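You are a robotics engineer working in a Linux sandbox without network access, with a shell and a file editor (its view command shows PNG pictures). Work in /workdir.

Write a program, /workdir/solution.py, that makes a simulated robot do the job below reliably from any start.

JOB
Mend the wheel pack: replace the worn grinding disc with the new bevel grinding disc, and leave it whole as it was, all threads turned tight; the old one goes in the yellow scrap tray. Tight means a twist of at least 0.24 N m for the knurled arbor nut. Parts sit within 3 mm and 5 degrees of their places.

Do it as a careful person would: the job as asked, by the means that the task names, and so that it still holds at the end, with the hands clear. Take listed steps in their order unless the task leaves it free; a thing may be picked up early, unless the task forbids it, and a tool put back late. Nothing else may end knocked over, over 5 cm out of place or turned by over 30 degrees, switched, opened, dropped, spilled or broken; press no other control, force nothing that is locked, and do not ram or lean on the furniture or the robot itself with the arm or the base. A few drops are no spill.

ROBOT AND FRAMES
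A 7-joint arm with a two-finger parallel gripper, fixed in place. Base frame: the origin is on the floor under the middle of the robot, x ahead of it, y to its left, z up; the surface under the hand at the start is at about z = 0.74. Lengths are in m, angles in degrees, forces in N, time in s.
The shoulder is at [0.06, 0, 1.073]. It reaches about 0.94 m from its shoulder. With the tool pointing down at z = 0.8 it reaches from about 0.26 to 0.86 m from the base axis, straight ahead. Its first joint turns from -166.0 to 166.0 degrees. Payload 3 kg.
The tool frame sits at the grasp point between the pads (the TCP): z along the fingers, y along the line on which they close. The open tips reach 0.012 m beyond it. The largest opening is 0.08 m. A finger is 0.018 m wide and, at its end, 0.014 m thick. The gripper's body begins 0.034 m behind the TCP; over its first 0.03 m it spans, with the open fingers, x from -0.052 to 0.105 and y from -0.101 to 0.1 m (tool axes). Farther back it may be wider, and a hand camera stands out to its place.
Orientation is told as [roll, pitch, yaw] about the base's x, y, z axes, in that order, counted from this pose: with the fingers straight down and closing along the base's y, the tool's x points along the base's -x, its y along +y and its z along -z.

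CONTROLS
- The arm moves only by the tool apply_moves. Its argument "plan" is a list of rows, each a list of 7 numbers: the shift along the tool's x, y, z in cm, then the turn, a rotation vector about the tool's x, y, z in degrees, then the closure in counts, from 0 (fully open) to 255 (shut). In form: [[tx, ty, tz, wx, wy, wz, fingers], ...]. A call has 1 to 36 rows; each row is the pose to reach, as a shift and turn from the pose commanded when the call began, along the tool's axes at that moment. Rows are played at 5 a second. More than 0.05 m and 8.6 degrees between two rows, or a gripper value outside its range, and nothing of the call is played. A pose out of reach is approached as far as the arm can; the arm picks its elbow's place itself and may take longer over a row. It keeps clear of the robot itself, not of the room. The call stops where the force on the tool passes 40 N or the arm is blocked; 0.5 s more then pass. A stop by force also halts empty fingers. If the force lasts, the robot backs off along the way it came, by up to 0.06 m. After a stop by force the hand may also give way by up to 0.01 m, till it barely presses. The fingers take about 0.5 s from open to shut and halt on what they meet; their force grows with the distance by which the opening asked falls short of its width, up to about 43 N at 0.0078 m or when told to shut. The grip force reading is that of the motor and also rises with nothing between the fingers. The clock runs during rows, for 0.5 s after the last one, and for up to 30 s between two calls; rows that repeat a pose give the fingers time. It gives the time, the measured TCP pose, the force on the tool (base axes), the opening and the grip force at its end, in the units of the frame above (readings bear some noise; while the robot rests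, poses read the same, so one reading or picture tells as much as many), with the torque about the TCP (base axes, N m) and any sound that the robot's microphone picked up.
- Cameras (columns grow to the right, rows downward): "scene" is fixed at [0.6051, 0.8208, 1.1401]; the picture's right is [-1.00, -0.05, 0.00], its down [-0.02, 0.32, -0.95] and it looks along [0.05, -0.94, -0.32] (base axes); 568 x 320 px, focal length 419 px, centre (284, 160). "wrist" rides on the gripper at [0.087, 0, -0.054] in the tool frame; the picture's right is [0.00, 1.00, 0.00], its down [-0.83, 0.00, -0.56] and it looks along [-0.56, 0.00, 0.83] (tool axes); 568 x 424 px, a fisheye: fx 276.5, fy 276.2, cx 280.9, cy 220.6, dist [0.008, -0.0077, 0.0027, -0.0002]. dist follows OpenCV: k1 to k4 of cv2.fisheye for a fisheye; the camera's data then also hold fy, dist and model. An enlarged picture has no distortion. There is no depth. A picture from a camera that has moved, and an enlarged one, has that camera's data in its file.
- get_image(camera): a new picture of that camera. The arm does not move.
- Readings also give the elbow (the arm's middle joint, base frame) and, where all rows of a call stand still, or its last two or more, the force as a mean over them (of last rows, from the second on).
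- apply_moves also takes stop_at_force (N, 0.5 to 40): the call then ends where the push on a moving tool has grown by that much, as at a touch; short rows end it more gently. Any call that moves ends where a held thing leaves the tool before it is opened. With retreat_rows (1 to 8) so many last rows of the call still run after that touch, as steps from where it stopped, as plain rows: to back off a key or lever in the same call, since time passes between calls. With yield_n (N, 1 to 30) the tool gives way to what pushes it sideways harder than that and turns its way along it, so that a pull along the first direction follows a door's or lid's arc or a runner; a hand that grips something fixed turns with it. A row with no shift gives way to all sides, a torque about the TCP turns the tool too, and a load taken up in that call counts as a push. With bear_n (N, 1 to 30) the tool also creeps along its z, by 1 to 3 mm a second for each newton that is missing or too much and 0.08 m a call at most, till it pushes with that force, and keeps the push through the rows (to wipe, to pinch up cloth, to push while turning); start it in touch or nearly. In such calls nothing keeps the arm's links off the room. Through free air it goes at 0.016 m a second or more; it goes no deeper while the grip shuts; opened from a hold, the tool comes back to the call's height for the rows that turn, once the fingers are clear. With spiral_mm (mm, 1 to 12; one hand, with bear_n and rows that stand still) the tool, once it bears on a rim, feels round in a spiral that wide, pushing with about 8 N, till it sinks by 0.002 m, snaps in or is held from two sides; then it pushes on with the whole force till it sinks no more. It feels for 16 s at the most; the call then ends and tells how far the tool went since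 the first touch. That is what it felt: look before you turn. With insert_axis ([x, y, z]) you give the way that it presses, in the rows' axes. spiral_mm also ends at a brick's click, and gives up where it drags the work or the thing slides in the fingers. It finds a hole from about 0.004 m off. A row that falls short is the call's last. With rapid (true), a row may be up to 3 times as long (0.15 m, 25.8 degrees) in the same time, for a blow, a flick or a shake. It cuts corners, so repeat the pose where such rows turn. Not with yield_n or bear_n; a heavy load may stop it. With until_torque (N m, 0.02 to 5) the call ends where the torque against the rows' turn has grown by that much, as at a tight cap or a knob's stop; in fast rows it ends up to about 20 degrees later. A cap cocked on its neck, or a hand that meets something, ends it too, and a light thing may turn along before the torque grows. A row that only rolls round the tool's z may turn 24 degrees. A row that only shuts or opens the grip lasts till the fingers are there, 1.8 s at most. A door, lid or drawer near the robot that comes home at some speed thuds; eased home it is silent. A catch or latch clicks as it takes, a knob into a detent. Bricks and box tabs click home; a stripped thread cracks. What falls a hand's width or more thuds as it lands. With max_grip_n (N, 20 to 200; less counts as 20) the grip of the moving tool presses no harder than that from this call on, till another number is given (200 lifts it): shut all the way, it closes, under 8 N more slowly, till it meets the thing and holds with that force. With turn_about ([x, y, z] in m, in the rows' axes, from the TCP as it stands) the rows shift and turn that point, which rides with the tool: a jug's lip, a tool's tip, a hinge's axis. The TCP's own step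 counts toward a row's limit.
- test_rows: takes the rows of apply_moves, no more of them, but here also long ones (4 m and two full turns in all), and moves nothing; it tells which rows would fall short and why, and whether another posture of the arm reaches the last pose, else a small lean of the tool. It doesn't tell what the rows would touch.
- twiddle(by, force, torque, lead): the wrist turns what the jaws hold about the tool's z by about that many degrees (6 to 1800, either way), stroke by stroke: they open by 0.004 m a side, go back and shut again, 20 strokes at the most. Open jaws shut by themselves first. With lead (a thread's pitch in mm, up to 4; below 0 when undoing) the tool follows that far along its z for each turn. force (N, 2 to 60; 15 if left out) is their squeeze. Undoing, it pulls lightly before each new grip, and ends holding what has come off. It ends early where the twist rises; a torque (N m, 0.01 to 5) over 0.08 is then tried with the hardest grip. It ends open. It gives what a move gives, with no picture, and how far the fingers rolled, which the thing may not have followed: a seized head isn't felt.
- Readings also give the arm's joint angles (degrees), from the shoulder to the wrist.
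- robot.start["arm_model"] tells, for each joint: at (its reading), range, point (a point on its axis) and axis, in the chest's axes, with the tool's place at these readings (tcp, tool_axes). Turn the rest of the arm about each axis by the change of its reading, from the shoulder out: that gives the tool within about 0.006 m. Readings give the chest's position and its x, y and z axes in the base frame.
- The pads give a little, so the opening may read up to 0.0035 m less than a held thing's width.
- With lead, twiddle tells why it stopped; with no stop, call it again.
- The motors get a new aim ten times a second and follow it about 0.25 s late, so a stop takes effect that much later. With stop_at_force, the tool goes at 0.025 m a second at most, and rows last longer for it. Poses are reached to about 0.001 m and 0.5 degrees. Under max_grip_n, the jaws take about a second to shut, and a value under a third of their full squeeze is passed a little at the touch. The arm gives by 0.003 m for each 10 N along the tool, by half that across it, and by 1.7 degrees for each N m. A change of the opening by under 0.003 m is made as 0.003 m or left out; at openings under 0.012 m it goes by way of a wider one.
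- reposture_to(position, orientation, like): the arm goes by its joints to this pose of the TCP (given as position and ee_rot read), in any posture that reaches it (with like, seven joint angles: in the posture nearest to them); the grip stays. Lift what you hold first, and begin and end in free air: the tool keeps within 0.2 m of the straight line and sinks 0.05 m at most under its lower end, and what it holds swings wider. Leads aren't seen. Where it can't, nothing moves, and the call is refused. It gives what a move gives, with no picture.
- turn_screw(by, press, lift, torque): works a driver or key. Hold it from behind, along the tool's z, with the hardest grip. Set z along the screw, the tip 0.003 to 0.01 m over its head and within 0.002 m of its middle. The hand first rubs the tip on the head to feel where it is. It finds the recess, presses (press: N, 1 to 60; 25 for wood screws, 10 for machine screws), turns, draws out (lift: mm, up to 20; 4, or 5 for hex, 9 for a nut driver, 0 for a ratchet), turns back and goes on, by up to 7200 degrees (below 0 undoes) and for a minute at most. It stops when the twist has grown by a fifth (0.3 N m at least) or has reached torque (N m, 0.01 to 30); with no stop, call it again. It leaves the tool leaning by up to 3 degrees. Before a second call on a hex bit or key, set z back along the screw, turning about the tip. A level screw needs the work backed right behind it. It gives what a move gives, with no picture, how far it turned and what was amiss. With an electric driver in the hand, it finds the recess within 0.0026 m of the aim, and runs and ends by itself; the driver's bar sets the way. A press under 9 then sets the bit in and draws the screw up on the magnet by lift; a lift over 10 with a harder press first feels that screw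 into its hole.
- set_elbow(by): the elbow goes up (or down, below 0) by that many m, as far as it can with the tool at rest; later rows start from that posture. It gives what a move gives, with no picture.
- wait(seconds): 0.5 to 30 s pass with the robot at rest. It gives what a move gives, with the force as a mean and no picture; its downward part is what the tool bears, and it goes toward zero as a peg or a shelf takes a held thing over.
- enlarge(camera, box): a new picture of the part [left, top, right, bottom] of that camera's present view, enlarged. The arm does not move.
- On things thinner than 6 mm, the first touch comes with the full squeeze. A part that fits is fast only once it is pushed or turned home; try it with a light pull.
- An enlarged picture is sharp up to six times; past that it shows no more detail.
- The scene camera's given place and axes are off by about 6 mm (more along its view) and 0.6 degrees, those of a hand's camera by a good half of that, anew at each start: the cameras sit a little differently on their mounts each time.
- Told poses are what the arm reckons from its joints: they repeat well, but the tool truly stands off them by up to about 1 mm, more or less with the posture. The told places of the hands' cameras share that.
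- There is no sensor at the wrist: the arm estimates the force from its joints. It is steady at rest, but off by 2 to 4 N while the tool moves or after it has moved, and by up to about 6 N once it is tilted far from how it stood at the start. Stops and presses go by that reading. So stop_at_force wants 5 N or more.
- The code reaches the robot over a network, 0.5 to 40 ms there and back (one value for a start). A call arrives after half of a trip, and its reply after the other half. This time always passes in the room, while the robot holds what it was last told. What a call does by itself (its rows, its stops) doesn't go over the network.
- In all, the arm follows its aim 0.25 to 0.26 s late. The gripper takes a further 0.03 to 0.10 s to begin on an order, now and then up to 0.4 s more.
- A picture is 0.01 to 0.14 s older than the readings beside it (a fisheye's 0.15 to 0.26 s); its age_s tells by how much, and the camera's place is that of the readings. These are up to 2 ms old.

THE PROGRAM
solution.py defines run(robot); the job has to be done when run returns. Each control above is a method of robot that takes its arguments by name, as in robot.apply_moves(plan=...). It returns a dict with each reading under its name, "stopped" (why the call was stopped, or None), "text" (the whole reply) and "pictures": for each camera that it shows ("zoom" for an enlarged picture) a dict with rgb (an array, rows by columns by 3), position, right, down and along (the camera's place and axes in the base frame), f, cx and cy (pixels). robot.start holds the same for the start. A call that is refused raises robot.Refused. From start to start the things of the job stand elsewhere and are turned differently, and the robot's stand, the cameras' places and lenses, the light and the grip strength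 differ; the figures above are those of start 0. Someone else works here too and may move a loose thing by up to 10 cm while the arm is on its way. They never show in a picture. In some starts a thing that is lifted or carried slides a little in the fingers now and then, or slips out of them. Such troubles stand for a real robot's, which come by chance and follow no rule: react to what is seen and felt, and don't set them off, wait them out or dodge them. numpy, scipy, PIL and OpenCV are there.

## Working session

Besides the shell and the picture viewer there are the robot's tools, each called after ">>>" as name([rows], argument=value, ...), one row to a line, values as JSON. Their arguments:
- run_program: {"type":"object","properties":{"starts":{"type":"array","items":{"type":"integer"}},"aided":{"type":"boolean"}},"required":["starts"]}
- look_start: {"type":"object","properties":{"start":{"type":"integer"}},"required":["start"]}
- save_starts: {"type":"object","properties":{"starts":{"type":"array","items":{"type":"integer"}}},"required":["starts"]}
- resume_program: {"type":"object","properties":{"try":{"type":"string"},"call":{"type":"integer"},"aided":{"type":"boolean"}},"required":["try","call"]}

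Start 0 reads:
time_s: 0.0
position: [0.4551, -0.1038, 1.1183]
ee_rot: [0.0, 0.0, 0.0]
ft_force: [0.0, 0.0, 0.0]
ft_torque: [0.0, 0.0, 0.0]
opening: 0.08
gripper_force: 0.1
joint angles: [-13.8, -26.4, -0.8, 138.4, -0.4, 68.0, -14.4]
elbow: [-0.005, 0.015, 1.3931]
chest position: [0.0002, 0.0001, 1.0732]
chest axes: [[1.0, 0.0, 0.0], [0.0, 1.0, 0.0], [0.0, 0.0, 1.0]]
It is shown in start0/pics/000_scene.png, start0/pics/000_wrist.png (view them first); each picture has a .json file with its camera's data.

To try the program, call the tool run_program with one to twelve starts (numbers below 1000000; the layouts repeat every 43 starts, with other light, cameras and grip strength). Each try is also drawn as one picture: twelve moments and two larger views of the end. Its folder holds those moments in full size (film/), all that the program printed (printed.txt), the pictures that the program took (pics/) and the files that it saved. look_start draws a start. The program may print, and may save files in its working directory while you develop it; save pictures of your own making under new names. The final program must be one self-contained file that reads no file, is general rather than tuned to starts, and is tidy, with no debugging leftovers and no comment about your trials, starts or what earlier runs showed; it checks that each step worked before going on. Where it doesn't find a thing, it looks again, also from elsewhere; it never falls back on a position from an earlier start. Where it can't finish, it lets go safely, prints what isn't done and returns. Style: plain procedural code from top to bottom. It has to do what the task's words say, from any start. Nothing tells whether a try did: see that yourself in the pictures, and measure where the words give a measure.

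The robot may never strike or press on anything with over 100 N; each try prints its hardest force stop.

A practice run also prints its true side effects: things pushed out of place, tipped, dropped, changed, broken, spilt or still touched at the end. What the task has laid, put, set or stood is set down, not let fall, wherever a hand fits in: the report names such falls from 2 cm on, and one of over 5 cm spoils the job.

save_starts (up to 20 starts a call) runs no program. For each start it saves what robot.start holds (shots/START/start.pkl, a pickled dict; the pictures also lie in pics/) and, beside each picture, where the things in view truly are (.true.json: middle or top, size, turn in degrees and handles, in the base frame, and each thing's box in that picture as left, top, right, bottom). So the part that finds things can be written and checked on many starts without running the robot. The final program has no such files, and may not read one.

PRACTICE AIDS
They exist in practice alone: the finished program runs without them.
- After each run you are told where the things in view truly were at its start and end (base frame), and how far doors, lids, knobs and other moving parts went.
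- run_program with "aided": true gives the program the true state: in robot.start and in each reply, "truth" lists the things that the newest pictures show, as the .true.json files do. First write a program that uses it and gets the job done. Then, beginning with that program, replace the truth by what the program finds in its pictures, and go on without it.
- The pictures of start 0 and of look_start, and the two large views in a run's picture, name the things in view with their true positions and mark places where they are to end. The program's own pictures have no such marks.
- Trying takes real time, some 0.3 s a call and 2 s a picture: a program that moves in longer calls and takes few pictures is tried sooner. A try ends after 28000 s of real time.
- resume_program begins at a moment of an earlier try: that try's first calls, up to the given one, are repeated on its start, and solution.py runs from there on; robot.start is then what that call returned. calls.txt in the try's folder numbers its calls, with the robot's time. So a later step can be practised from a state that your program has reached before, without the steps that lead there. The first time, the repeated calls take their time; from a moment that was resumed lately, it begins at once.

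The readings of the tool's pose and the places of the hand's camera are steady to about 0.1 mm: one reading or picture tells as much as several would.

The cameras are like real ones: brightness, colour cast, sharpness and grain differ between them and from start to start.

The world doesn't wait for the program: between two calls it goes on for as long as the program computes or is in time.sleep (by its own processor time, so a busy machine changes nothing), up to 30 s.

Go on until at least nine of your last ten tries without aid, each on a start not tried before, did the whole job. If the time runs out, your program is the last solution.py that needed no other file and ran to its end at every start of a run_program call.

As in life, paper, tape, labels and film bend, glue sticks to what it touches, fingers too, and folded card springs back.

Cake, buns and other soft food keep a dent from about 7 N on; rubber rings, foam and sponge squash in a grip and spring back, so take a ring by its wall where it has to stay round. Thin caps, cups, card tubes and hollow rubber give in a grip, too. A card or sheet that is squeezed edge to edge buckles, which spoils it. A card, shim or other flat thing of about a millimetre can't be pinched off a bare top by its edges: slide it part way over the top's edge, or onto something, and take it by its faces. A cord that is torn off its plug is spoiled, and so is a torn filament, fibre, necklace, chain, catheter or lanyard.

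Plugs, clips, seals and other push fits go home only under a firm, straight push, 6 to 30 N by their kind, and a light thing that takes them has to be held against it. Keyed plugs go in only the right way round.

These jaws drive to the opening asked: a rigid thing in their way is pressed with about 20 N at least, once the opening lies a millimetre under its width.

```bash
cd /workdir; ls -laR . | head -50; cat start0/pics/*.json; nproc; python3 -c "import numpy, scipy, cv2, PIL; print(numpy.__version__, scipy.__version__, cv2.__version__, PIL.__version__)"; python3 --version
```

```text
.:
total 16
drwxr-xr-x  4 agent agent 4096 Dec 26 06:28 .
drwxr-xr-x 22 root  root  4096 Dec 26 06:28 ..
drwxr-xr-x  2 agent agent 4096 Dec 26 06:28 pics
drwxr-xr-x  3 agent agent 4096 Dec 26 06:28 start0

./pics:
total 8
drwxr-xr-x 2 agent agent 4096 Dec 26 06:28 .
drwxr-xr-x 4 agent agent 4096 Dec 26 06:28 ..

./start0:
total 12
drwxr-xr-x 3 agent agent 4096 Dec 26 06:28 .
drwxr-xr-x 4 agent agent 4096 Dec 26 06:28 ..
drwxr-xr-x 2 agent agent 4096 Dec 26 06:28 pics

./start0/pics:
total 564
drwxr-xr-x 2 agent agent   4096 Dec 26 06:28 .
drwxr-xr-x 3 agent agent   4096 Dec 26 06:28 ..
-rw-r--r-- 1 agent agent    197 Jan  1  1970 000_scene.json
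-rw-r--r-- 1 agent agent 239434 Jan  1  1970 000_scene.png
-rw-r--r-- 1 agent agent    270 Jan  1  1970 000_wrist.json
-rw-r--r-- 1 agent agent 316398 Jan  1  1970 000_wrist.png
{"position": [0.6051, 0.8208, 1.1401], "right": [-0.9985, -0.0544, 0.0], "down": [-0.0176, 0.3236, -0.946], "along": [0.0514, -0.9446, -0.324], "f": 419.2, "cx": 284.0, "cy": 160.0, "age_s": 0.112}{"position": [0.3676, -0.1046, 1.1714], "right": [-0.0012, 1.0, 0.0006], "down": [0.8264, 0.0006, 0.563], "along": [0.563, 0.0011, -0.8264], "f": 276.5, "cx": 280.9, "cy": 220.6, "fy": 276.2, "dist": [0.008, -0.0077, 0.0027, -0.0002], "model": "fisheye", "age_s": 0.228}2
2.3.5 1.16.1 4.12.0 12.3.0
Python 3.13.15
```

View /workdir/start0/pics/000_scene.png

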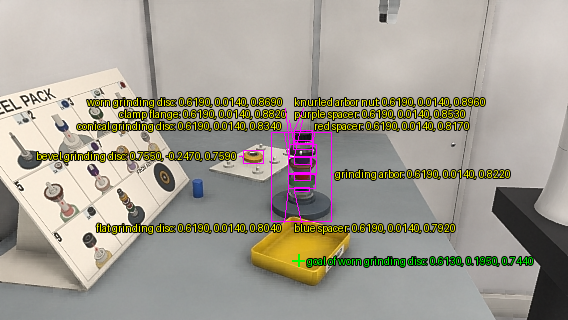

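View /workdir/start0/pics/000_wrist.png

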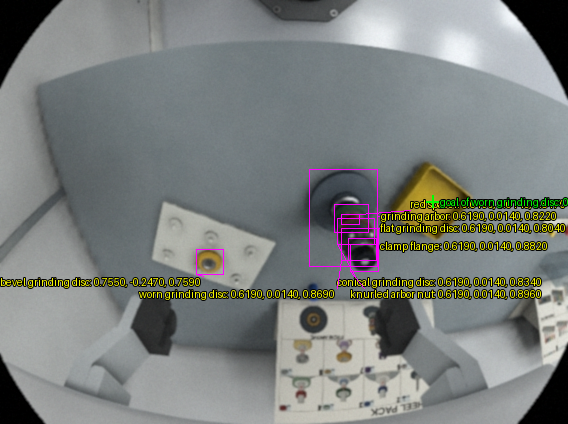

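>>> save_starts(starts=[0,1,2,3,4,5,6,7,8,9,10,11,12,13,14,15,16,17,18,19])

```text
shots/0: start.pkl, pics/000_scene.true.json, pics/000_wrist.true.json
shots/1: start.pkl, pics/000_scene.true.json, pics/000_wrist.true.json
shots/2: start.pkl, pics/000_scene.true.json, pics/000_wrist.true.json
shots/3: start.pkl, pics/000_scene.true.json, pics/000_wrist.true.json
shots/4: start.pkl, pics/000_scene.true.json, pics/000_wrist.true.json
shots/5: start.pkl, pics/000_scene.true.json, pics/000_wrist.true.json
shots/6: start.pkl, pics/000_scene.true.json, pics/000_wrist.true.json
shots/7: start.pkl, pics/000_scene.true.json, pics/000_wrist.true.json
shots/8: start.pkl, pics/000_scene.true.json, pics/000_wrist.true.json
shots/9: start.pkl, pics/000_scene.true.json, pics/000_wrist.true.json
shots/10: start.pkl, pics/000_scene.true.json, pics/000_wrist.true.json
shots/11: start.pkl, pics/000_scene.true.json, pics/000_wrist.true.json
shots/12: start.pkl, pics/000_scene.true.json, pics/000_wrist.true.json
shots/13: start.pkl, pics/000_scene.true.json, pics/000_wrist.true.json
shots/14: start.pkl, pics/000_scene.true.json, pics/000_wrist.true.json
shots/15: start.pkl, pics/000_scene.true.json, pics/000_wrist.true.json
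shots/16: start.pkl, pics/000_scene.true.json, pics/000_wrist.true.json
shots/17: start.pkl, pics/000_scene.true.json, pics/000_wrist.true.json
shots/18: start.pkl, pics/000_scene.true.json, pics/000_wrist.true.json
shots/19: start.pkl, pics/000_scene.true.json, pics/000_wrist.true.json
```

>>> look_start(start=1)

```text
time_s: 0.0
position: [0.0135, 0.3821, 1.098]
ee_rot: [-0.1, 0.0, 0.0]
ft_force: [0.0, 0.0, 0.0]
ft_torque: [0.0, 0.0, 0.0]
opening: 0.08
gripper_force: 0.0
joint angles: [65.5, -34.1, 27.7, 143.8, 16.4, 68.1, 82.7]
elbow: [-0.0231, -0.09, 1.3758]
chest position: [0.0001, -0.0, 1.073]
chest axes: [[1.0, 0.0, 0.0], [0.0, 1.0, 0.0], [0.0, 0.0, 1.0]]
pictures: runs/002_start1/pics/000_scene.png, runs/002_start1/pics/000_wrist.png
```

```bash
cd /workdir; ls -R shots/0; cat shots/0/pics/000_scene.true.json; echo; cat shots/0/pics/000_wrist.true.json; python3 -c "
import pickle
d=pickle.load(open('shots/0/start.pkl','rb'))
for k,v in d.items():
    if k=='pictures':
        for c,p in v.items(): print(c,{a:(b.shape if a=='rgb' else b) for a,b in p.items()})
    else: print(k,v)
"
```

```text
shots/0:
pics
start.pkl

shots/0/pics:
000_scene.json
000_scene.png
000_scene.true.json
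000_wrist.json
000_wrist.png
000_wrist.true.json
{"time_s": 0.0, "things": [{"name": "grinding arbor", "centre": [0.619, 0.014, 0.822], "size": [0.124, 0.124, 0.164], "yaw": -79.0, "tilt": 0, "foot_top_z": [0.74, 0.904], "box": [271, 132, 331, 221]}, {"name": "blue spacer", "centre": [0.619, 0.014, 0.792], "size": [0.032, 0.032, 0.012], "yaw": -79.0, "tilt": 0, "foot_top_z": [0.786, 0.798], "box": [294, 187, 309, 191]}, {"name": "flat grinding disc", "centre": [0.619, 0.014, 0.804], "size": [0.056, 0.056, 0.012], "yaw": -79.0, "tilt": 0, "foot_top_z": [0.798, 0.81], "box": [288, 173, 315, 188]}, {"name": "red spacer", "centre": [0.619, 0.014, 0.817], "size": [0.032, 0.032, 0.014], "yaw": -79.0, "tilt": 0, "foot_top_z": [0.81, 0.824], "box": [294, 172, 310, 180]}, {"name": "conical grinding disc", "centre": [0.619, 0.014, 0.834], "size": [0.056, 0.056, 0.02], "yaw": -79.0, "tilt": 0, "foot_top_z": [0.824, 0.844], "box": [288, 157, 316, 174]}, {"name": "purple spacer", "centre": [0.619, 0.014, 0.853], "size": [0.032, 0.032, 0.018], "yaw": -79.0, "tilt": 0, "foot_top_z": [0.844, 0.862], "box": [294, 156, 310, 164]}, {"name": "bevel grinding disc", "centre": [0.755, -0.247, 0.759], "size": [0.054, 0.054, 0.014], "yaw": 98.0, "tilt": 8, "foot_top_z": [0.746, 0.771], "box": [243, 150, 263, 163]}, {"name": "clamp flange", "centre": [0.619, 0.014, 0.882], "size": [0.037, 0.037, 0.012], "yaw": -79.0, "tilt": 0, "foot_top_z": [0.876, 0.888], "box": [293, 140, 312, 149]}, {"name": "knurled arbor nut", "centre": [0.619, 0.014, 0.896], "size": [0.034, 0.034, 0.017], "yaw": -79.0, "tilt": 0, "foot_top_z": [0.888, 0.905], "box": [294, 130, 312, 143]}, {"name": "worn grinding disc", "centre": [0.619, 0.014, 0.869], "size": [0.054, 0.054, 0.014], "yaw": -79.0, "tilt": 0, "foot_top_z": [0.862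, 0.876], "box": [289, 144, 316, 157]}, {"name": "yellow scrap tray", "top": [0.613, 0.195, 0.744], "size": [0.134, 0.114], "yaw": -117.0}]}
{"time_s": 0.0, "things": [{"name": "grinding arbor", "centre": [0.619, 0.014, 0.822], "size": [0.124, 0.124, 0.164], "yaw": -79.0, "tilt": 0, "foot_top_z": [0.74, 0.904], "box": [309, 169, 377, 266]}, {"name": "blue spacer", "centre": [0.619, 0.014, 0.792], "size": [0.032, 0.032, 0.012], "yaw": -79.0, "tilt": 0, "foot_top_z": [0.786, 0.798]}, {"name": "flat grinding disc", "centre": [0.619, 0.014, 0.804], "size": [0.056, 0.056, 0.012], "yaw": -79.0, "tilt": 0, "foot_top_z": [0.798, 0.81], "box": [334, 204, 368, 232]}, {"name": "red spacer", "centre": [0.619, 0.014, 0.817], "size": [0.032, 0.032, 0.014], "yaw": -79.0, "tilt": 0, "foot_top_z": [0.81, 0.824], "box": [341, 214, 359, 224]}, {"name": "conical grinding disc", "centre": [0.619, 0.014, 0.834], "size": [0.056, 0.056, 0.02], "yaw": -79.0, "tilt": 0, "foot_top_z": [0.824, 0.844], "box": [337, 218, 374, 244]}, {"name": "purple spacer", "centre": [0.619, 0.014, 0.853], "size": [0.032, 0.032, 0.018], "yaw": -79.0, "tilt": 0, "foot_top_z": [0.844, 0.862]}, {"name": "bevel grinding disc", "centre": [0.755, -0.247, 0.759], "size": [0.054, 0.054, 0.014], "yaw": 98.0, "tilt": 8, "foot_top_z": [0.746, 0.771], "box": [196, 249, 223, 274]}, {"name": "clamp flange", "centre": [0.619, 0.014, 0.882], "size": [0.037, 0.037, 0.012], "yaw": -79.0, "tilt": 0, "foot_top_z": [0.876, 0.888], "box": [348, 238, 376, 260]}, {"name": "knurled arbor nut", "centre": [0.619, 0.014, 0.896], "size": [0.034, 0.034, 0.017], "yaw": -79.0, "tilt": 0, "foot_top_z": [0.888, 0.905], "box": [350, 244, 378, 271]}, {"name": "worn grinding disc", "centre": [0.619, 0.014, 0.869], "size": [0.054, 0.054, 0.014], "yaw":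 -79.0, "tilt": 0, "foot_top_z": [0.862, 0.876], "box": [341, 228, 378, 260]}, {"name": "yellow scrap tray", "top": [0.613, 0.195, 0.744], "size": [0.134, 0.114], "yaw": -117.0}]}stopped None
text time_s: 0.0
position: [0.4551, -0.1038, 1.1183]
ee_rot: [0.0, 0.0, 0.0]
ft_force: [0.0, 0.0, 0.0]
ft_torque: [0.0, 0.0, 0.0]
opening: 0.08
gripper_force: 0.1
joint angles: [-13.8, -26.4, -0.8, 138.4, -0.4, 68.0, -14.4]
elbow: [-0.005, 0.015, 1.3931]
chest position: [0.0002, 0.0001, 1.0732]
chest axes: [[1.0, 0.0, 0.0], [0.0, 1.0, 0.0], [0.0, 0.0, 1.0]]
time_s 0.0
position [0.4551, -0.1038, 1.1183]
ee_rot [0.0, 0.0, 0.0]
ft_force [0.0, 0.0, 0.0]
ft_torque [0.0, 0.0, 0.0]
opening 0.08
gripper_force 0.1
joint angles [-13.8, -26.4, -0.8, 138.4, -0.4, 68.0, -14.4]
elbow [-0.005, 0.015, 1.3931]
chest position [0.0002, 0.0001, 1.0732]
chest axes [[1.0, 0.0, 0.0], [0.0, 1.0, 0.0], [0.0, 0.0, 1.0]]
scene {'position': array([0.6051, 0.8208, 1.1401]), 'right': array([-0.9985, -0.0544,  0.    ]), 'down': array([-0.0176,  0.3236, -0.946 ]), 'along': array([ 0.0514, -0.9446, -0.324 ]), 'f': 419.2, 'cx': 284.0, 'cy': 160.0, 'age_s': 0.112, 'rgb': (320, 568, 3)}
wrist {'position': array([ 0.3676, -0.1046,  1.1714]), 'right': array([-1.2e-03,  1.0e+00,  6.0e-04]), 'down': array([8.264e-01, 6.000e-04, 5.630e-01]), 'along': array([ 0.563 ,  0.0011, -0.8264]), 'f': 276.5, 'cx': 280.9, 'cy': 220.6, 'fy': 276.2, 'dist': array([ 0.008 , -0.0077,  0.0027, -0.0002]), 'model': 'fisheye', 'age_s': 0.228, 'rgb': (424, 568, 3)}
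arm_model {'at': [-13.79, -26.4, -0.84, 138.41, -0.42, 67.97, -14.42], 'range': [[-164.0, 164.0], [-99.0, 99.0], [-164.0, 164.0], [6.0, 174.0], [-164.0, 164.0], [-33.0, 179.0], [-209.0, 119.0]], 'point': [[0.06, 0.0, 0.0], [0.06, 0.0, 0.0], [-0.0765, 0.0335, 0.283], [-0.005, 0.0147, 0.3197], [0.3696, -0.082, 0.2523], [0.3696, -0.082, 0.2523], [0.4549, -0.1039, 0.1453]], 'axis': [[0.0, 0.0, 1.0], [0.2383, 0.9712, 0.0], [-0.4319, 0.106, 0.8957], [0.2511, 0.9679, 0.0065], [0.898, -0.2304, -0.3748], [0.2484, 0.9686, -0.0002], [0.0002, -0.0003, -1.0]], 'slides': [False, False, False, False, False, False, False], 'tcp': [0.4549, -0.1039, 0.0453], 'tool_axes': [[-1.0, -0.0007, -0.0002], [-0.0007, 1.0, -0.0003], [0.0002, -0.0003, -1.0]]}
```

View /workdir/runs/002_start1/pics/000_scene.png

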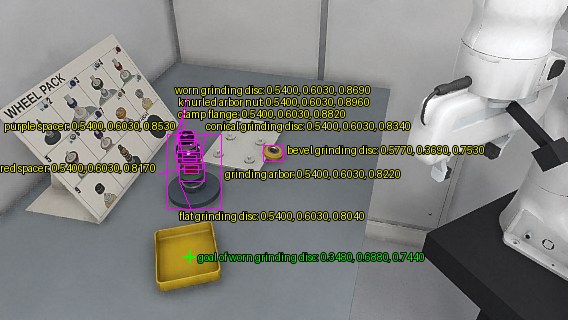

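View /workdir/runs/002_start1/pics/000_wrist.png

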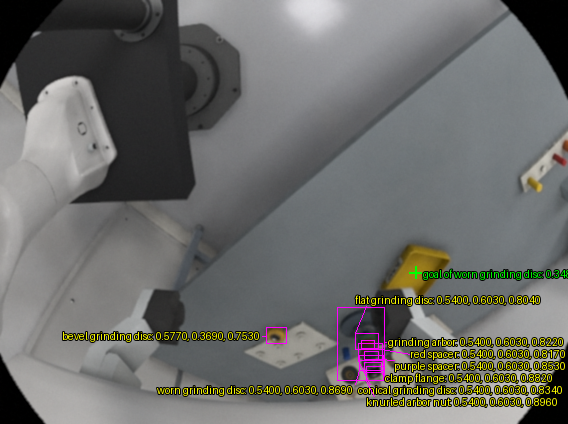

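>>> save_starts(starts=[20,21,22,23,24,25,26,27,28,29,30,31,32,33,34,35,36,37,38,39])

```text
shots/20: start.pkl, pics/000_scene.true.json, pics/000_wrist.true.json
shots/21: start.pkl, pics/000_scene.true.json, pics/000_wrist.true.json
shots/22: start.pkl, pics/000_scene.true.json, pics/000_wrist.true.json
shots/23: start.pkl, pics/000_scene.true.json, pics/000_wrist.true.json
shots/24: start.pkl, pics/000_scene.true.json, pics/000_wrist.true.json
shots/25: start.pkl, pics/000_scene.true.json, pics/000_wrist.true.json
shots/26: start.pkl, pics/000_scene.true.json, pics/000_wrist.true.json
shots/27: start.pkl, pics/000_scene.true.json, pics/000_wrist.true.json
shots/28: start.pkl, pics/000_scene.true.json, pics/000_wrist.true.json
shots/29: start.pkl, pics/000_scene.true.json, pics/000_wrist.true.json
shots/30: start.pkl, pics/000_scene.true.json, pics/000_wrist.true.json
shots/31: start.pkl, pics/000_scene.true.json, pics/000_wrist.true.json
shots/32: start.pkl, pics/000_scene.true.json, pics/000_wrist.true.json
shots/33: start.pkl, pics/000_scene.true.json, pics/000_wrist.true.json
shots/34: start.pkl, pics/000_scene.true.json, pics/000_wrist.true.json
shots/35: start.pkl, pics/000_scene.true.json, pics/000_wrist.true.json
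shots/36: start.pkl, pics/000_scene.true.json, pics/000_wrist.true.json
shots/37: start.pkl, pics/000_scene.true.json, pics/000_wrist.true.json
shots/38: start.pkl, pics/000_scene.true.json, pics/000_wrist.true.json
shots/39: start.pkl, pics/000_scene.true.json, pics/000_wrist.true.json
```

>>> save_starts(starts=[40,41,42,43,44,45])

```text
shots/40: start.pkl, pics/000_scene.true.json, pics/000_wrist.true.json
shots/41: start.pkl, pics/000_scene.true.json, pics/000_wrist.true.json
shots/42: start.pkl, pics/000_scene.true.json, pics/000_wrist.true.json
shots/43: start.pkl, pics/000_scene.true.json, pics/000_wrist.true.json
shots/44: start.pkl, pics/000_scene.true.json, pics/000_wrist.true.json
shots/45: start.pkl, pics/000_scene.true.json, pics/000_wrist.true.json
```

```bash
cd /workdir; cat > tab.py <<'E'
import json,pickle,numpy as np,glob
for s in range(46):
    d=pickle.load(open(f'shots/{s}/start.pkl','rb'))
    th={}
    for c in ('scene','wrist'):
        for t in json.load(open(f'shots/{s}/pics/000_{c}.true.json'))['things']: th.setdefault(t['name'],t)
    a=th['grinding arbor']
    print(s,'tcp',d['position'],d['ee_rot'],'cam',np.round(d['pictures']['scene']['position'],2),d['pictures']['scene']['f'],'chest',d['chest position'])
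    print('   arbor',a['centre'],a['size'],a['yaw'],'r=%.3f'%np.hypot(a['centre'][0]-.06,a['centre'][1]),a['foot_top_z'])
    st=[t for t in th.values() if 'centre' in t and t is not a and np.hypot(t['centre'][0]-a['centre'][0],t['centre'][1]-a['centre'][1])<.01]
    st.sort(key=lambda t:t['centre'][2])
    print('   ',' | '.join('%s %d/%d'%(t['name'].replace(' grinding disc','D').replace(' spacer','S'),t['size'][0]*1000,t['size'][2]*1000) for t in st))
    for t in th.values():
        if t is not a and t not in st: print('      ',t['name'],t.get('centre',t.get('top')),t['size'],t['yaw'],t.get('tilt'),t.get('foot_top_z'))
E
python3 tab.py
```

```text
0 tcp [0.4551, -0.1038, 1.1183] [0.0, 0.0, 0.0] cam [0.61 0.82 1.14] 419.2 chest [0.0002, 0.0001, 1.0732]
   arbor [0.619, 0.014, 0.822] [0.124, 0.124, 0.164] -79.0 r=0.559 [0.74, 0.904]
    blueS 32/12 | flatD 56/12 | redS 32/14 | conicalD 56/20 | purpleS 32/18 | wornD 54/14 | clamp flange 37/12 | knurled arbor nut 34/17
       bevel grinding disc [0.755, -0.247, 0.759] [0.054, 0.054, 0.014] 98.0 8 [0.746, 0.771]
       yellow scrap tray [0.613, 0.195, 0.744] [0.134, 0.114] -117.0 None None
1 tcp [0.0135, 0.3821, 1.098] [-0.1, 0.0, 0.0] cam [-0.26  0.81  1.43] 439.6 chest [0.0001, -0.0, 1.073]
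   arbor [0.54, 0.603, 0.822] [0.124, 0.124, 0.164] -59.0 r=0.771 [0.74, 0.904]
    flatD 56/12 | redS 32/14 | conicalD 56/20 | purpleS 32/18 | wornD 54/14 | clamp flange 37/12 | knurled arbor nut 34/17
       bevel grinding disc [0.577, 0.369, 0.753] [0.054, 0.054, 0.014] 164.0 13 [0.738, 0.768]
       yellow scrap tray [0.348, 0.688, 0.744] [0.134, 0.114] -15.0 None None
2 tcp [0.3001, 0.4726, 1.0983] [0.0, 0.0, 0.0] cam [-0.73  0.77  1.12] 439.6 chest [-0.0001, 0.0, 1.0729]
   arbor [0.492, 0.612, 0.822] [0.124, 0.124, 0.164] -64.0 r=0.749 [0.74, 0.904]
    blueS 32/12 | flatD 56/12 | redS 32/14 | conicalD 56/20 | purpleS 32/18 | wornD 54/14 | clamp flange 37/12 | knurled arbor nut 34/17
       bevel grinding disc [0.411, 0.391, 0.747] [0.054, 0.054, 0.014] -136.0 0 [0.74, 0.754]
       yellow scrap tray [0.273, 0.477, 0.744] [0.134, 0.114] -48.0 None None
       scrap tray [0.273, 0.477, 0.754] [0.14, 0.12, 0.028] -48.0 0 [0.74, 0.768]
       blue sealing cap [0.581, 0.546, 0.758] [0.023, 0.023, 0.037] -55.0 0 [0.74, 0.777]
3 tcp [0.4775, 0.2905, 1.1531] [-0.1, 0.0, -0.1] cam [-0.61  0.73  1.39] 439.6 chest [0.0, 0.0001, 1.073]
   arbor [0.454, 0.459, 0.822] [0.124, 0.124, 0.164] -65.0 r=0.605 [0.74, 0.904]
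    flatD 56/12 | redS 32/14 | conicalD 56/20 | purpleS 32/18 | wornD 54/14 | clamp flange 37/12 | knurled arbor nut 34/17
       bevel grinding disc [0.696, 0.308, 0.761] [0.054, 0.054, 0.014] -140.0 0 [0.754, 0.768]
       yellow scrap tray [0.405, 0.67, 0.744] [0.134, 0.114] -68.0 None None
4 tcp [0.1888, 0.5187, 1.0595] [0.0, 0.0, 0.0] cam [-0.61  0.54  1.55] 439.6 chest [-0.0001, -0.0, 1.0729]
   arbor [0.44, 0.56, 0.822] [0.124, 0.124, 0.164] -67.0 r=0.677 [0.74, 0.904]
    flatD 56/12 | redS 32/14 | conicalD 56/20 | purpleS 32/18 | wornD 54/14 | clamp flange 37/12 | knurled arbor nut 34/17
       bevel grinding disc [0.566, 0.391, 0.757] [0.054, 0.054, 0.014] 103.0 13 [0.742, 0.773]
       yellow scrap tray [0.269, 0.741, 0.744] [0.134, 0.114] -20.0 None None
       scrap tray [0.269, 0.741, 0.754] [0.14, 0.12, 0.028] -20.0 0 [0.74, 0.768]
5 tcp [0.0393, 0.4702, 1.1326] [-0.1, 0.0, 0.2] cam [-0.63  1.06  1.51] 439.6 chest [-0.0, 0.0001, 1.0729]
   arbor [0.397, 0.671, 0.822] [0.124, 0.124, 0.164] 24.0 r=0.751 [0.74, 0.904]
    flatD 56/12 | redS 32/14 | conicalD 56/20 | purpleS 32/18 | wornD 54/14 | clamp flange 37/12 | knurled arbor nut 34/17
       bevel grinding disc [0.403, 0.481, 0.747] [0.054, 0.054, 0.014] 135.0 0 [0.74, 0.754]
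       yellow scrap tray [0.239, 0.758, 0.744] [0.134, 0.114] -40.0 None None
6 tcp [0.4374, 0.0659, 1.1152] [0.0, 0.0, 0.0] cam [-0.6   0.61  1.54] 439.6 chest [0.0001, -0.0, 1.0729]
   arbor [0.543, 0.53, 0.822] [0.124, 0.124, 0.164] -33.0 r=0.717 [0.74, 0.904]
    flatD 56/12 | redS 32/14 | conicalD 56/20 | purpleS 32/18 | wornD 54/14 | clamp flange 37/12 | knurled arbor nut 34/17
       bevel grinding disc [0.702, 0.381, 0.758] [0.054, 0.054, 0.014] 16.0 7 [0.747, 0.769]
       yellow scrap tray [0.5, 0.773, 0.744] [0.134, 0.114] -41.0 None None
7 tcp [0.2437, 0.4195, 1.1642] [-0.1, 0.0, 0.1] cam [-0.27  0.63  1.41] 439.6 chest [-0.0, -0.0001, 1.073]
   arbor [0.488, 0.536, 0.822] [0.124, 0.124, 0.164] -49.0 r=0.686 [0.74, 0.904]
    flatD 56/12 | redS 32/14 | conicalD 56/20 | purpleS 32/18 | wornD 54/14 | clamp flange 37/12 | knurled arbor nut 34/17
       bevel grinding disc [0.466, 0.382, 0.753] [0.054, 0.054, 0.014] 173.0 13 [0.739, 0.767]
       yellow scrap tray [0.303, 0.568, 0.744] [0.134, 0.114] -43.0 None None
       scrap tray [0.303, 0.568, 0.754] [0.14, 0.12, 0.028] -43.0 0 [0.74, 0.768]
8 tcp [0.2215, 0.5098, 1.0835] [0.0, 0.0, 0.0] cam [-0.2   0.82  1.22] 429.2 chest [0.0002, -0.0001, 1.0732]
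   arbor [0.551, 0.522, 0.822] [0.124, 0.124, 0.164] -72.0 r=0.717 [0.74, 0.904]
    flatD 56/12 | redS 32/14 | conicalD 56/20 | purpleS 32/18 | wornD 54/14 | clamp flange 37/12 | knurled arbor nut 34/17
       bevel grinding disc [0.688, 0.385, 0.757] [0.054, 0.054, 0.014] -33.0 14 [0.741, 0.773]
       yellow scrap tray [0.367, 0.617, 0.744] [0.134, 0.114] -29.0 None None
       scrap tray [0.367, 0.617, 0.754] [0.14, 0.12, 0.028] -29.0 0 [0.74, 0.768]
9 tcp [0.4369, 0.3337, 1.0562] [0.0, 0.1, 0.0] cam [-0.22  0.66  1.13] 439.6 chest [-0.0001, 0.0, 1.0731]
   arbor [0.573, 0.529, 0.822] [0.124, 0.124, 0.164] -108.0 r=0.737 [0.74, 0.904]
    blueS 32/12 | flatD 56/12 | redS 32/14 | conicalD 56/20 | purpleS 32/18 | wornD 54/14 | clamp flange 37/12 | knurled arbor nut 34/17
       bevel grinding disc [0.719, 0.343, 0.755] [0.054, 0.054, 0.014] 133.0 0 [0.748, 0.762]
       yellow scrap tray [0.481, 0.704, 0.744] [0.134, 0.114] -18.0 None None
10 tcp [0.0997, 0.4161, 1.072] [0.0, 0.0, 0.0] cam [-0.31  0.67  1.22] 439.6 chest [0.0, -0.0001, 1.0729]
   arbor [0.464, 0.372, 0.822] [0.124, 0.124, 0.164] -74.0 r=0.549 [0.74, 0.904]
    flatD 56/12 | redS 32/14 | conicalD 56/20 | purpleS 32/18 | wornD 54/14 | clamp flange 37/12 | knurled arbor nut 34/17
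       bevel grinding disc [0.592, 0.225, 0.758] [0.054, 0.054, 0.014] -66.0 7 [0.747, 0.77]
       yellow scrap tray [0.439, 0.655, 0.744] [0.134, 0.114] -67.0 None None
11 tcp [-0.0114, 0.4641, 1.0919] [0.2, 0.0, -0.1] cam [-0.8   0.71  1.12] 439.6 chest [0.0001, 0.0, 1.0729]
   arbor [0.418, 0.516, 0.822] [0.124, 0.124, 0.164] -48.0 r=0.628 [0.74, 0.904]
    flatD 56/12 | redS 32/14 | conicalD 56/20 | purpleS 32/18 | wornD 54/14 | clamp flange 37/12 | knurled arbor nut 34/17
       bevel grinding disc [0.614, 0.403, 0.758] [0.054, 0.054, 0.014] -19.0 7 [0.747, 0.769]
       yellow scrap tray [0.314, 0.703, 0.744] [0.134, 0.114] -48.0 None None
12 tcp [0.0349, 0.4453, 1.1494] [0.0, 0.0, 0.0] cam [-0.28  0.96  1.22] 439.6 chest [0.0001, 0.0001, 1.0729]
   arbor [0.588, 0.571, 0.822] [0.124, 0.124, 0.164] -86.0 r=0.778 [0.74, 0.904]
    flatD 56/12 | redS 32/14 | conicalD 56/20 | purpleS 32/18 | wornD 54/14 | clamp flange 37/12 | knurled arbor nut 34/17
       bevel grinding disc [0.725, 0.414, 0.758] [0.054, 0.054, 0.014] -153.0 7 [0.747, 0.77]
       yellow scrap tray [0.358, 0.691, 0.744] [0.134, 0.114] -50.0 None None
13 tcp [0.4244, 0.2674, 1.0883] [0.0, 0.0, -0.1] cam [-0.2   0.55  1.37] 439.6 chest [-0.0, 0.0, 1.073]
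   arbor [0.506, 0.555, 0.822] [0.124, 0.124, 0.164] -41.0 r=0.712 [0.74, 0.904]
    flatD 56/12 | redS 32/14 | conicalD 56/20 | purpleS 32/18 | wornD 54/14 | clamp flange 37/12 | knurled arbor nut 34/17
       bevel grinding disc [0.705, 0.464, 0.755] [0.054, 0.054, 0.014] -98.0 0 [0.748, 0.762]
       yellow scrap tray [0.47, 0.766, 0.744] [0.134, 0.114] -27.0 None None
14 tcp [0.3286, 0.3568, 1.1481] [0.0, 0.0, 0.0] cam [0.26 0.86 1.18] 439.6 chest [0.0001, 0.0001, 1.073]
   arbor [0.552, 0.078, 0.822] [0.124, 0.124, 0.164] -88.0 r=0.498 [0.74, 0.904]
    blueS 32/12 | flatD 56/12 | redS 32/14 | conicalD 56/20 | purpleS 32/18 | wornD 54/14 | clamp flange 37/12 | knurled arbor nut 34/17
       bevel grinding disc [0.745, -0.143, 0.755] [0.054, 0.054, 0.014] 55.0 0 [0.748, 0.762]
       yellow scrap tray [0.772, 0.284, 0.744] [0.134, 0.114] -62.0 None None
15 tcp [0.1438, 0.5391, 1.0638] [0.0, 0.0, 0.0] cam [-0.53  0.55  1.09] 439.6 chest [0.0001, 0.0001, 1.0731]
   arbor [0.287, 0.428, 0.822] [0.124, 0.124, 0.164] -52.0 r=0.484 [0.74, 0.904]
    blueS 32/12 | flatD 56/12 | redS 32/14 | conicalD 56/20 | purpleS 32/18 | wornD 54/14 | clamp flange 37/12 | knurled arbor nut 34/17
       bevel grinding disc [0.488, 0.499, 0.758] [0.054, 0.054, 0.014] 141.0 7 [0.748, 0.769]
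       yellow scrap tray [0.223, 0.642, 0.744] [0.134, 0.114] -22.0 None None
       scrap tray [0.223, 0.642, 0.754] [0.14, 0.12, 0.028] -22.0 0 [0.74, 0.768]
16 tcp [0.0839, 0.4063, 1.1473] [0.0, 0.0, 0.0] cam [-0.36  0.1   1.16] 439.6 chest [0.0001, 0.0001, 1.0731]
   arbor [0.406, 0.529, 0.822] [0.124, 0.124, 0.164] -19.0 r=0.632 [0.74, 0.904]
    blueS 32/12 | flatD 56/12 | redS 32/14 | conicalD 56/20 | purpleS 32/18 | wornD 54/14 | clamp flange 37/12 | knurled arbor nut 34/17
       bevel grinding disc [0.54, 0.522, 0.751] [0.054, 0.054, 0.014] -18.0 10 [0.739, 0.764]
       yellow scrap tray [0.152, 0.678, 0.744] [0.134, 0.114] -38.0 None None
17 tcp [0.2541, 0.2937, 1.166] [0.0, 0.0, 0.0] cam [-0.62  1.05  1.23] 439.6 chest [-0.0, 0.0001, 1.073]
   arbor [0.485, 0.673, 0.822] [0.124, 0.124, 0.164] -29.0 r=0.796 [0.74, 0.904]
    flatD 56/12 | redS 32/14 | conicalD 56/20 | purpleS 32/18 | wornD 54/14 | clamp flange 37/12 | knurled arbor nut 34/17
       bevel grinding disc [0.5, 0.448, 0.751] [0.054, 0.054, 0.014] -9.0 9 [0.738, 0.764]
       yellow scrap tray [0.313, 0.618, 0.744] [0.134, 0.114] -42.0 None None
18 tcp [0.1326, 0.3903, 1.0729] [-0.1, 0.0, 0.0] cam [-0.83  0.26  1.2 ] 439.6 chest [0.0, -0.0, 1.073]
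   arbor [0.331, 0.636, 0.822] [0.124, 0.124, 0.164] 10.0 r=0.691 [0.74, 0.904]
    flatD 56/12 | redS 32/14 | conicalD 56/20 | purpleS 32/18 | wornD 54/14 | clamp flange 37/12 | knurled arbor nut 34/17
       bevel grinding disc [0.494, 0.558, 0.752] [0.054, 0.054, 0.014] -148.0 12 [0.738, 0.766]
       yellow scrap tray [0.113, 0.746, 0.744] [0.134, 0.114] -35.0 None None
19 tcp [0.1576, 0.4278, 1.0656] [0.0, 0.0, 0.1] cam [-0.49  0.92  1.3 ] 439.6 chest [0.0001, 0.0001, 1.0728]
   arbor [0.518, 0.381, 0.822] [0.124, 0.124, 0.164] -46.0 r=0.596 [0.74, 0.904]
    flatD 56/12 | redS 32/14 | conicalD 56/20 | purpleS 32/18 | wornD 54/14 | clamp flange 37/12 | knurled arbor nut 34/17
       bevel grinding disc [0.694, 0.385, 0.754] [0.054, 0.054, 0.014] 15.0 16 [0.738, 0.77]
       yellow scrap tray [0.382, 0.596, 0.744] [0.134, 0.114] -37.0 None None
       scrap tray [0.382, 0.596, 0.754] [0.14, 0.12, 0.028] -37.0 0 [0.74, 0.768]
20 tcp [0.4611, 0.143, 1.131] [0.0, 0.0, 0.0] cam [-0.61  0.74  1.51] 439.6 chest [-0.0001, 0.0001, 1.0729]
   arbor [0.463, 0.584, 0.822] [0.124, 0.124, 0.164] -43.0 r=0.710 [0.74, 0.904]
    flatD 56/12 | redS 32/14 | conicalD 56/20 | purpleS 32/18 | wornD 54/14 | clamp flange 37/12 | knurled arbor nut 34/17
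       bevel grinding disc [0.515, 0.399, 0.747] [0.054, 0.054, 0.014] 56.0 0 [0.74, 0.754]
       yellow scrap tray [0.312, 0.668, 0.744] [0.134, 0.114] -28.0 None None
21 tcp [0.3882, 0.3246, 1.127] [0.0, 0.0, 0.1] cam [-0.65  1.07  1.15] 439.6 chest [0.0, -0.0, 1.0731]
   arbor [0.487, 0.615, 0.822] [0.124, 0.124, 0.164] -34.0 r=0.749 [0.74, 0.904]
    flatD 56/12 | redS 32/14 | conicalD 56/20 | purpleS 32/18 | wornD 54/14 | clamp flange 37/12 | knurled arbor nut 34/17
       bevel grinding disc [0.446, 0.422, 0.747] [0.054, 0.054, 0.014] 33.0 0 [0.74, 0.754]
       yellow scrap tray [0.313, 0.704, 0.744] [0.134, 0.114] -19.0 None None
22 tcp [0.4571, -0.0306, 1.0639] [0.0, 0.0, 0.0] cam [-0.43  0.8   1.71] 439.6 chest [-0.0, 0.0001, 1.073]
   arbor [0.628, 0.532, 0.822] [0.124, 0.124, 0.164] -80.0 r=0.778 [0.74, 0.904]
    blueS 32/12 | flatD 56/12 | redS 32/14 | conicalD 56/20 | purpleS 32/18 | wornD 54/14 | clamp flange 37/12 | knurled arbor nut 34/17
       bevel grinding disc [0.689, 0.366, 0.747] [0.054, 0.054, 0.014] 53.0 0 [0.74, 0.754]
       yellow scrap tray [0.437, 0.649, 0.744] [0.134, 0.114] -42.0 None None
23 tcp [0.1176, 0.4808, 1.0923] [0.2, 0.0, -0.1] cam [-0.35  0.75  1.35] 439.6 chest [-0.0001, 0.0, 1.073]
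   arbor [0.418, 0.583, 0.822] [0.124, 0.124, 0.164] -39.0 r=0.684 [0.74, 0.904]
    flatD 56/12 | redS 32/14 | conicalD 56/20 | purpleS 32/18 | wornD 54/14 | clamp flange 37/12 | knurled arbor nut 34/17
       bevel grinding disc [0.405, 0.42, 0.753] [0.054, 0.054, 0.014] 65.0 14 [0.737, 0.769]
       yellow scrap tray [0.247, 0.662, 0.744] [0.134, 0.114] -68.0 None None
       scrap tray [0.247, 0.662, 0.754] [0.14, 0.12, 0.028] -68.0 0 [0.74, 0.768]
24 tcp [0.1537, 0.5148, 1.1252] [0.0, 0.0, 0.0] cam [-0.4   0.53  1.39] 439.6 chest [0.0001, 0.0002, 1.0728]
   arbor [0.469, 0.643, 0.822] [0.124, 0.124, 0.164] -52.0 r=0.762 [0.74, 0.904]
    flatD 56/12 | redS 32/14 | conicalD 56/20 | purpleS 32/18 | wornD 54/14 | clamp flange 37/12 | knurled arbor nut 34/17
       bevel grinding disc [0.421, 0.336, 0.754] [0.054, 0.054, 0.014] 136.0 16 [0.737, 0.772]
       yellow scrap tray [0.22, 0.62, 0.744] [0.134, 0.114] -77.0 None None
       scrap tray [0.22, 0.62, 0.754] [0.14, 0.12, 0.028] -77.0 0 [0.74, 0.768]
25 tcp [-0.0672, 0.4217, 1.0853] [0.0, 0.0, 0.0] cam [-0.43  0.95  1.15] 439.6 chest [0.0001, -0.0, 1.073]
   arbor [0.464, 0.661, 0.822] [0.124, 0.124, 0.164] -63.0 r=0.775 [0.74, 0.904]
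    blueS 32/12 | flatD 56/12 | redS 32/14 | conicalD 56/20 | purpleS 32/18 | wornD 54/14 | clamp flange 37/12 | knurled arbor nut 34/17
       bevel grinding disc [0.491, 0.421, 0.747] [0.054, 0.054, 0.014] -56.0 0 [0.74, 0.754]
       yellow scrap tray [0.28, 0.744, 0.744] [0.134, 0.114] -12.0 None None
26 tcp [0.4099, 0.2554, 1.0941] [0.0, -0.1, 0.0] cam [-0.72  0.59  1.11] 439.6 chest [-0.0001, 0.0001, 1.073]
   arbor [0.486, 0.564, 0.822] [0.124, 0.124, 0.164] -2.0 r=0.707 [0.74, 0.904]
    blueS 32/12 | flatD 56/12 | redS 32/14 | conicalD 56/20 | purpleS 32/18 | wornD 54/14 | clamp flange 37/12 | knurled arbor nut 34/17
       bevel grinding disc [0.579, 0.422, 0.752] [0.054, 0.054, 0.014] 153.0 10 [0.74, 0.764]
       yellow scrap tray [0.32, 0.695, 0.744] [0.134, 0.114] -60.0 None None
27 tcp [0.3894, 0.2762, 1.1046] [0.0, 0.0, 0.1] cam [-0.88  0.77  1.86] 439.6 chest [0.0001, -0.0001, 1.073]
   arbor [0.41, 0.508, 0.822] [0.124, 0.124, 0.164] -107.0 r=0.617 [0.74, 0.904]
    flatD 56/12 | redS 32/14 | conicalD 56/20 | wornD 54/14 | clamp flange 37/12 | knurled arbor nut 34/17
       bevel grinding disc [0.596, 0.396, 0.755] [0.054, 0.054, 0.014] -170.0 17 [0.737, 0.772]
       yellow scrap tray [0.307, 0.732, 0.744] [0.134, 0.114] -41.0 None None
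28 tcp [-0.0205, 0.399, 1.1647] [0.0, 0.1, 0.2] cam [-0.49  0.6   1.43] 439.6 chest [0.0, -0.0001, 1.0731]
   arbor [0.348, 0.598, 0.822] [0.124, 0.124, 0.164] -59.0 r=0.664 [0.74, 0.904]
    flatD 56/12 | redS 32/14 | conicalD 56/20 | purpleS 32/18 | wornD 54/14 | clamp flange 37/12 | knurled arbor nut 34/17
       bevel grinding disc [0.479, 0.721, 0.747] [0.054, 0.054, 0.014] 1.0 0 [0.74, 0.754]
       yellow scrap tray [0.215, 0.749, 0.744] [0.134, 0.114] -27.0 None None
29 tcp [0.4654, 0.2318, 1.1027] [0.0, 0.0, 0.0] cam [-0.89  1.12  1.77] 439.6 chest [-0.0001, 0.0001, 1.0731]
   arbor [0.369, 0.594, 0.822] [0.124, 0.124, 0.164] -78.0 r=0.670 [0.74, 0.904]
    flatD 56/12 | redS 32/14 | conicalD 56/20 | purpleS 32/18 | wornD 54/14 | clamp flange 37/12 | knurled arbor nut 34/17
       bevel grinding disc [0.6, 0.556, 0.754] [0.054, 0.054, 0.014] -68.0 16 [0.737, 0.771]
       yellow scrap tray [0.224, 0.772, 0.744] [0.134, 0.114] -12.0 None None
30 tcp [0.4352, -0.0006, 1.146] [0.0, 0.0, 0.0] cam [-0.63  0.92  1.38] 439.6 chest [0.0, 0.0001, 1.073]
   arbor [0.519, 0.47, 0.822] [0.124, 0.124, 0.164] -3.0 r=0.657 [0.74, 0.904]
    flatD 56/12 | redS 32/14 | conicalD 56/20 | purpleS 32/18 | wornD 54/14 | clamp flange 37/12 | knurled arbor nut 34/17
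       bevel grinding disc [0.751, 0.506, 0.753] [0.054, 0.054, 0.014] 79.0 13 [0.737, 0.769]
       yellow scrap tray [0.353, 0.627, 0.744] [0.134, 0.114] -50.0 None None
31 tcp [0.0756, 0.4332, 1.1217] [0.0, 0.0, 0.0] cam [-0.09  0.59  1.59] 439.6 chest [-0.0001, -0.0001, 1.0731]
   arbor [0.539, 0.463, 0.822] [0.124, 0.124, 0.164] -63.0 r=0.666 [0.74, 0.904]
    flatD 56/12 | redS 32/14 | conicalD 56/20 | purpleS 32/18 | wornD 54/14 | clamp flange 37/12 | knurled arbor nut 34/17
       bevel grinding disc [0.604, 0.155, 0.755] [0.054, 0.054, 0.014] 125.0 0 [0.748, 0.762]
       yellow scrap tray [0.402, 0.628, 0.744] [0.134, 0.114] -20.0 None None
32 tcp [0.3528, 0.3798, 1.0621] [0.0, 0.0, 0.0] cam [-0.18  0.34  1.1 ] 439.6 chest [-0.0001, 0.0001, 1.0729]
   arbor [0.664, 0.377, 0.822] [0.124, 0.124, 0.164] -45.0 r=0.712 [0.74, 0.904]
    blueS 32/12 | flatD 56/12 | redS 32/14 | conicalD 56/20 | purpleS 32/18 | wornD 54/14 | clamp flange 37/12 | knurled arbor nut 34/17
       bevel grinding disc [0.725, 0.266, 0.747] [0.054, 0.054, 0.014] 166.0 0 [0.74, 0.754]
       yellow scrap tray [0.497, 0.455, 0.744] [0.134, 0.114] -37.0 None None
       scrap tray [0.497, 0.455, 0.754] [0.14, 0.12, 0.028] -37.0 0 [0.74, 0.768]
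       yellow sealing cap [0.204, 0.683, 0.768] [0.019, 0.019, 0.037] -45.0 0 [0.75, 0.787]
33 tcp [0.3765, 0.3059, 1.1131] [0.0, 0.0, 0.0] cam [-0.34  0.74  1.05] 439.6 chest [-0.0, 0.0, 1.073]
   arbor [0.517, 0.577, 0.822] [0.124, 0.124, 0.164] -49.0 r=0.736 [0.74, 0.904]
    blueS 32/12 | flatD 56/12 | redS 32/14 | conicalD 56/20 | purpleS 32/18 | wornD 54/14 | clamp flange 37/12 | knurled arbor nut 34/17
       bevel grinding disc [0.609, 0.368, 0.747] [0.054, 0.054, 0.014] 60.0 0 [0.74, 0.754]
       yellow scrap tray [0.308, 0.746, 0.744] [0.134, 0.114] -36.0 None None
34 tcp [0.3809, 0.1598, 1.1491] [0.0, 0.0, 0.0] cam [-0.31  0.78  1.26] 439.6 chest [-0.0002, 0.0002, 1.0729]
   arbor [0.557, 0.531, 0.822] [0.124, 0.124, 0.164] -60.0 r=0.727 [0.74, 0.904]
    flatD 56/12 | redS 32/14 | conicalD 56/20 | purpleS 32/18 | wornD 54/14 | clamp flange 37/12 | knurled arbor nut 34/17
       bevel grinding disc [0.642, 0.335, 0.755] [0.054, 0.054, 0.014] 146.0 0 [0.748, 0.762]
       yellow scrap tray [0.449, 0.741, 0.744] [0.134, 0.114] -12.0 None None
35 tcp [0.154, 0.4612, 1.1267] [0.0, 0.0, 0.0] cam [-0.24  0.9   1.39] 400.4 chest [0.0001, -0.0001, 1.073]
   arbor [0.535, 0.529, 0.822] [0.124, 0.124, 0.164] -45.0 r=0.711 [0.74, 0.904]
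    flatD 56/12 | redS 32/14 | conicalD 56/20 | purpleS 32/18 | wornD 54/14 | clamp flange 37/12 | knurled arbor nut 34/17
       bevel grinding disc [0.394, 0.565, 0.747] [0.054, 0.054, 0.014] -4.0 0 [0.74, 0.754]
       yellow scrap tray [0.258, 0.684, 0.744] [0.134, 0.114] -13.0 None None
36 tcp [0.4838, 0.2738, 1.0682] [0.0, 0.0, 0.0] cam [-0.15  1.03  1.12] 387.0 chest [0.0, -0.0001, 1.0729]
   arbor [0.537, 0.638, 0.822] [0.124, 0.124, 0.164] -76.0 r=0.797 [0.74, 0.904]
    blueS 32/12 | flatD 56/12 | redS 32/14 | conicalD 56/20 | purpleS 32/18 | wornD 54/14 | clamp flange 37/12 | knurled arbor nut 34/17
       bevel grinding disc [0.765, 0.378, 0.754] [0.054, 0.054, 0.014] 137.0 16 [0.737, 0.77]
       yellow scrap tray [0.338, 0.741, 0.744] [0.134, 0.114] -21.0 None None
37 tcp [0.3862, 0.1383, 1.0872] [0.0, 0.0, 0.0] cam [-0.57  1.05  1.13] 439.6 chest [0.0001, 0.0001, 1.0732]
   arbor [0.524, 0.519, 0.822] [0.124, 0.124, 0.164] -33.0 r=0.696 [0.74, 0.904]
    blueS 32/12 | flatD 56/12 | redS 32/14 | conicalD 56/20 | purpleS 32/18 | wornD 54/14 | clamp flange 37/12 | knurled arbor nut 34/17
       bevel grinding disc [0.622, 0.383, 0.753] [0.054, 0.054, 0.014] -121.0 14 [0.737, 0.769]
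       yellow scrap tray [0.38, 0.67, 0.744] [0.134, 0.114] -27.0 None None
38 tcp [0.1066, 0.4064, 1.1472] [0.0, 0.0, 0.0] cam [-0.26  0.81  1.41] 439.6 chest [0.0, 0.0001, 1.073]
   arbor [0.43, 0.51, 0.822] [0.124, 0.124, 0.164] -4.0 r=0.630 [0.74, 0.904]
    flatD 56/12 | redS 32/14 | conicalD 56/20 | purpleS 32/18 | wornD 54/14 | clamp flange 37/12 | knurled arbor nut 34/17
       bevel grinding disc [0.53, 0.389, 0.755] [0.054, 0.054, 0.014] -91.0 18 [0.737, 0.773]
       yellow scrap tray [0.33, 0.745, 0.744] [0.134, 0.114] -26.0 None None
39 tcp [0.2993, 0.3818, 1.1072] [0.0, 0.0, 0.0] cam [-0.59  0.51  1.39] 439.6 chest [0.0, 0.0001, 1.073]
   arbor [0.543, 0.498, 0.822] [0.124, 0.124, 0.164] -44.0 r=0.694 [0.74, 0.904]
    flatD 56/12 | redS 32/14 | conicalD 56/20 | purpleS 32/18 | wornD 54/14 | clamp flange 37/12 | knurled arbor nut 34/17
       bevel grinding disc [0.657, 0.353, 0.755] [0.054, 0.054, 0.014] 63.0 0 [0.748, 0.762]
       yellow scrap tray [0.383, 0.656, 0.744] [0.134, 0.114] -40.0 None None
40 tcp [0.2759, 0.4874, 1.1569] [0.0, 0.0, 0.0] cam [-0.16  0.73  1.38] 439.6 chest [0.0002, 0.0001, 1.073]
   arbor [0.535, 0.557, 0.822] [0.124, 0.124, 0.164] -78.0 r=0.732 [0.74, 0.904]
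    flatD 56/12 | redS 32/14 | conicalD 56/20 | purpleS 32/18 | wornD 54/14 | clamp flange 37/12 | knurled arbor nut 34/17
       bevel grinding disc [0.655, 0.42, 0.751] [0.054, 0.054, 0.014] -98.0 9 [0.739, 0.763]
       yellow scrap tray [0.471, 0.749, 0.744] [0.134, 0.114] -37.0 None None
41 tcp [0.4342, 0.2346, 1.081] [-0.1, 0.0, 0.0] cam [-0.46  1.07  1.39] 439.6 chest [0.0002, 0.0, 1.073]
   arbor [0.59, 0.566, 0.822] [0.124, 0.124, 0.164] -27.0 r=0.775 [0.74, 0.904]
    flatD 56/12 | redS 32/14 | conicalD 56/20 | purpleS 32/18 | wornD 54/14 | clamp flange 37/12 | knurled arbor nut 34/17
       bevel grinding disc [0.754, 0.288, 0.752] [0.054, 0.054, 0.014] 68.0 12 [0.739, 0.766]
       yellow scrap tray [0.455, 0.797, 0.744] [0.134, 0.114] -24.0 None None
42 tcp [0.4008, 0.0884, 1.0807] [0.0, 0.1, 0.0] cam [-0.34  0.68  1.37] 439.6 chest [-0.0001, 0.0001, 1.073]
   arbor [0.527, 0.594, 0.822] [0.124, 0.124, 0.164] -50.0 r=0.756 [0.74, 0.904]
    blueS 32/12 | flatD 56/12 | redS 32/14 | conicalD 56/20 | purpleS 32/18 | wornD 54/14 | clamp flange 37/12 | knurled arbor nut 34/17
       bevel grinding disc [0.453, 0.495, 0.747] [0.054, 0.054, 0.014] -76.0 0 [0.74, 0.754]
       yellow scrap tray [0.322, 0.706, 0.744] [0.134, 0.114] -60.0 None None
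43 tcp [0.3672, -0.3173, 1.0798] [0.1, -0.2, 0.0] cam [0.02 0.92 1.42] 439.6 chest [0.0001, -0.0001, 1.0731]
   arbor [0.619, 0.014, 0.822] [0.124, 0.124, 0.164] -79.0 r=0.559 [0.74, 0.904]
    flatD 56/12 | redS 32/14 | conicalD 56/20 | purpleS 32/18 | wornD 54/14 | clamp flange 37/12 | knurled arbor nut 34/17
       bevel grinding disc [0.755, -0.247, 0.759] [0.054, 0.054, 0.014] 98.0 8 [0.746, 0.771]
       yellow scrap tray [0.613, 0.195, 0.744] [0.134, 0.114] -117.0 None None
44 tcp [0.089, 0.3795, 1.0607] [0.1, 0.0, 0.0] cam [-0.93  0.99  1.69] 439.6 chest [-0.0001, -0.0002, 1.0728]
   arbor [0.54, 0.603, 0.822] [0.124, 0.124, 0.164] -59.0 r=0.771 [0.74, 0.904]
    flatD 56/12 | redS 32/14 | conicalD 56/20 | purpleS 32/18 | wornD 54/14 | clamp flange 37/12 | knurled arbor nut 34/17
       bevel grinding disc [0.576, 0.369, 0.753] [0.054, 0.054, 0.014] 164.0 13 [0.738, 0.768]
       yellow scrap tray [0.348, 0.688, 0.744] [0.134, 0.114] -15.0 None None
45 tcp [0.473, 0.0684, 1.0684] [0.0, 0.0, 0.0] cam [-0.26  0.6   1.37] 439.6 chest [0.0001, -0.0001, 1.073]
   arbor [0.492, 0.612, 0.822] [0.124, 0.124, 0.164] -64.0 r=0.749 [0.74, 0.904]
    blueS 32/12 | flatD 56/12 | redS 32/14 | conicalD 56/20 | purpleS 32/18 | wornD 54/14 | clamp flange 37/12 | knurled arbor nut 34/17
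       bevel grinding disc [0.411, 0.391, 0.747] [0.054, 0.054, 0.014] -136.0 0 [0.74, 0.754]
       yellow scrap tray [0.273, 0.477, 0.744] [0.134, 0.114] -48.0 None None
```

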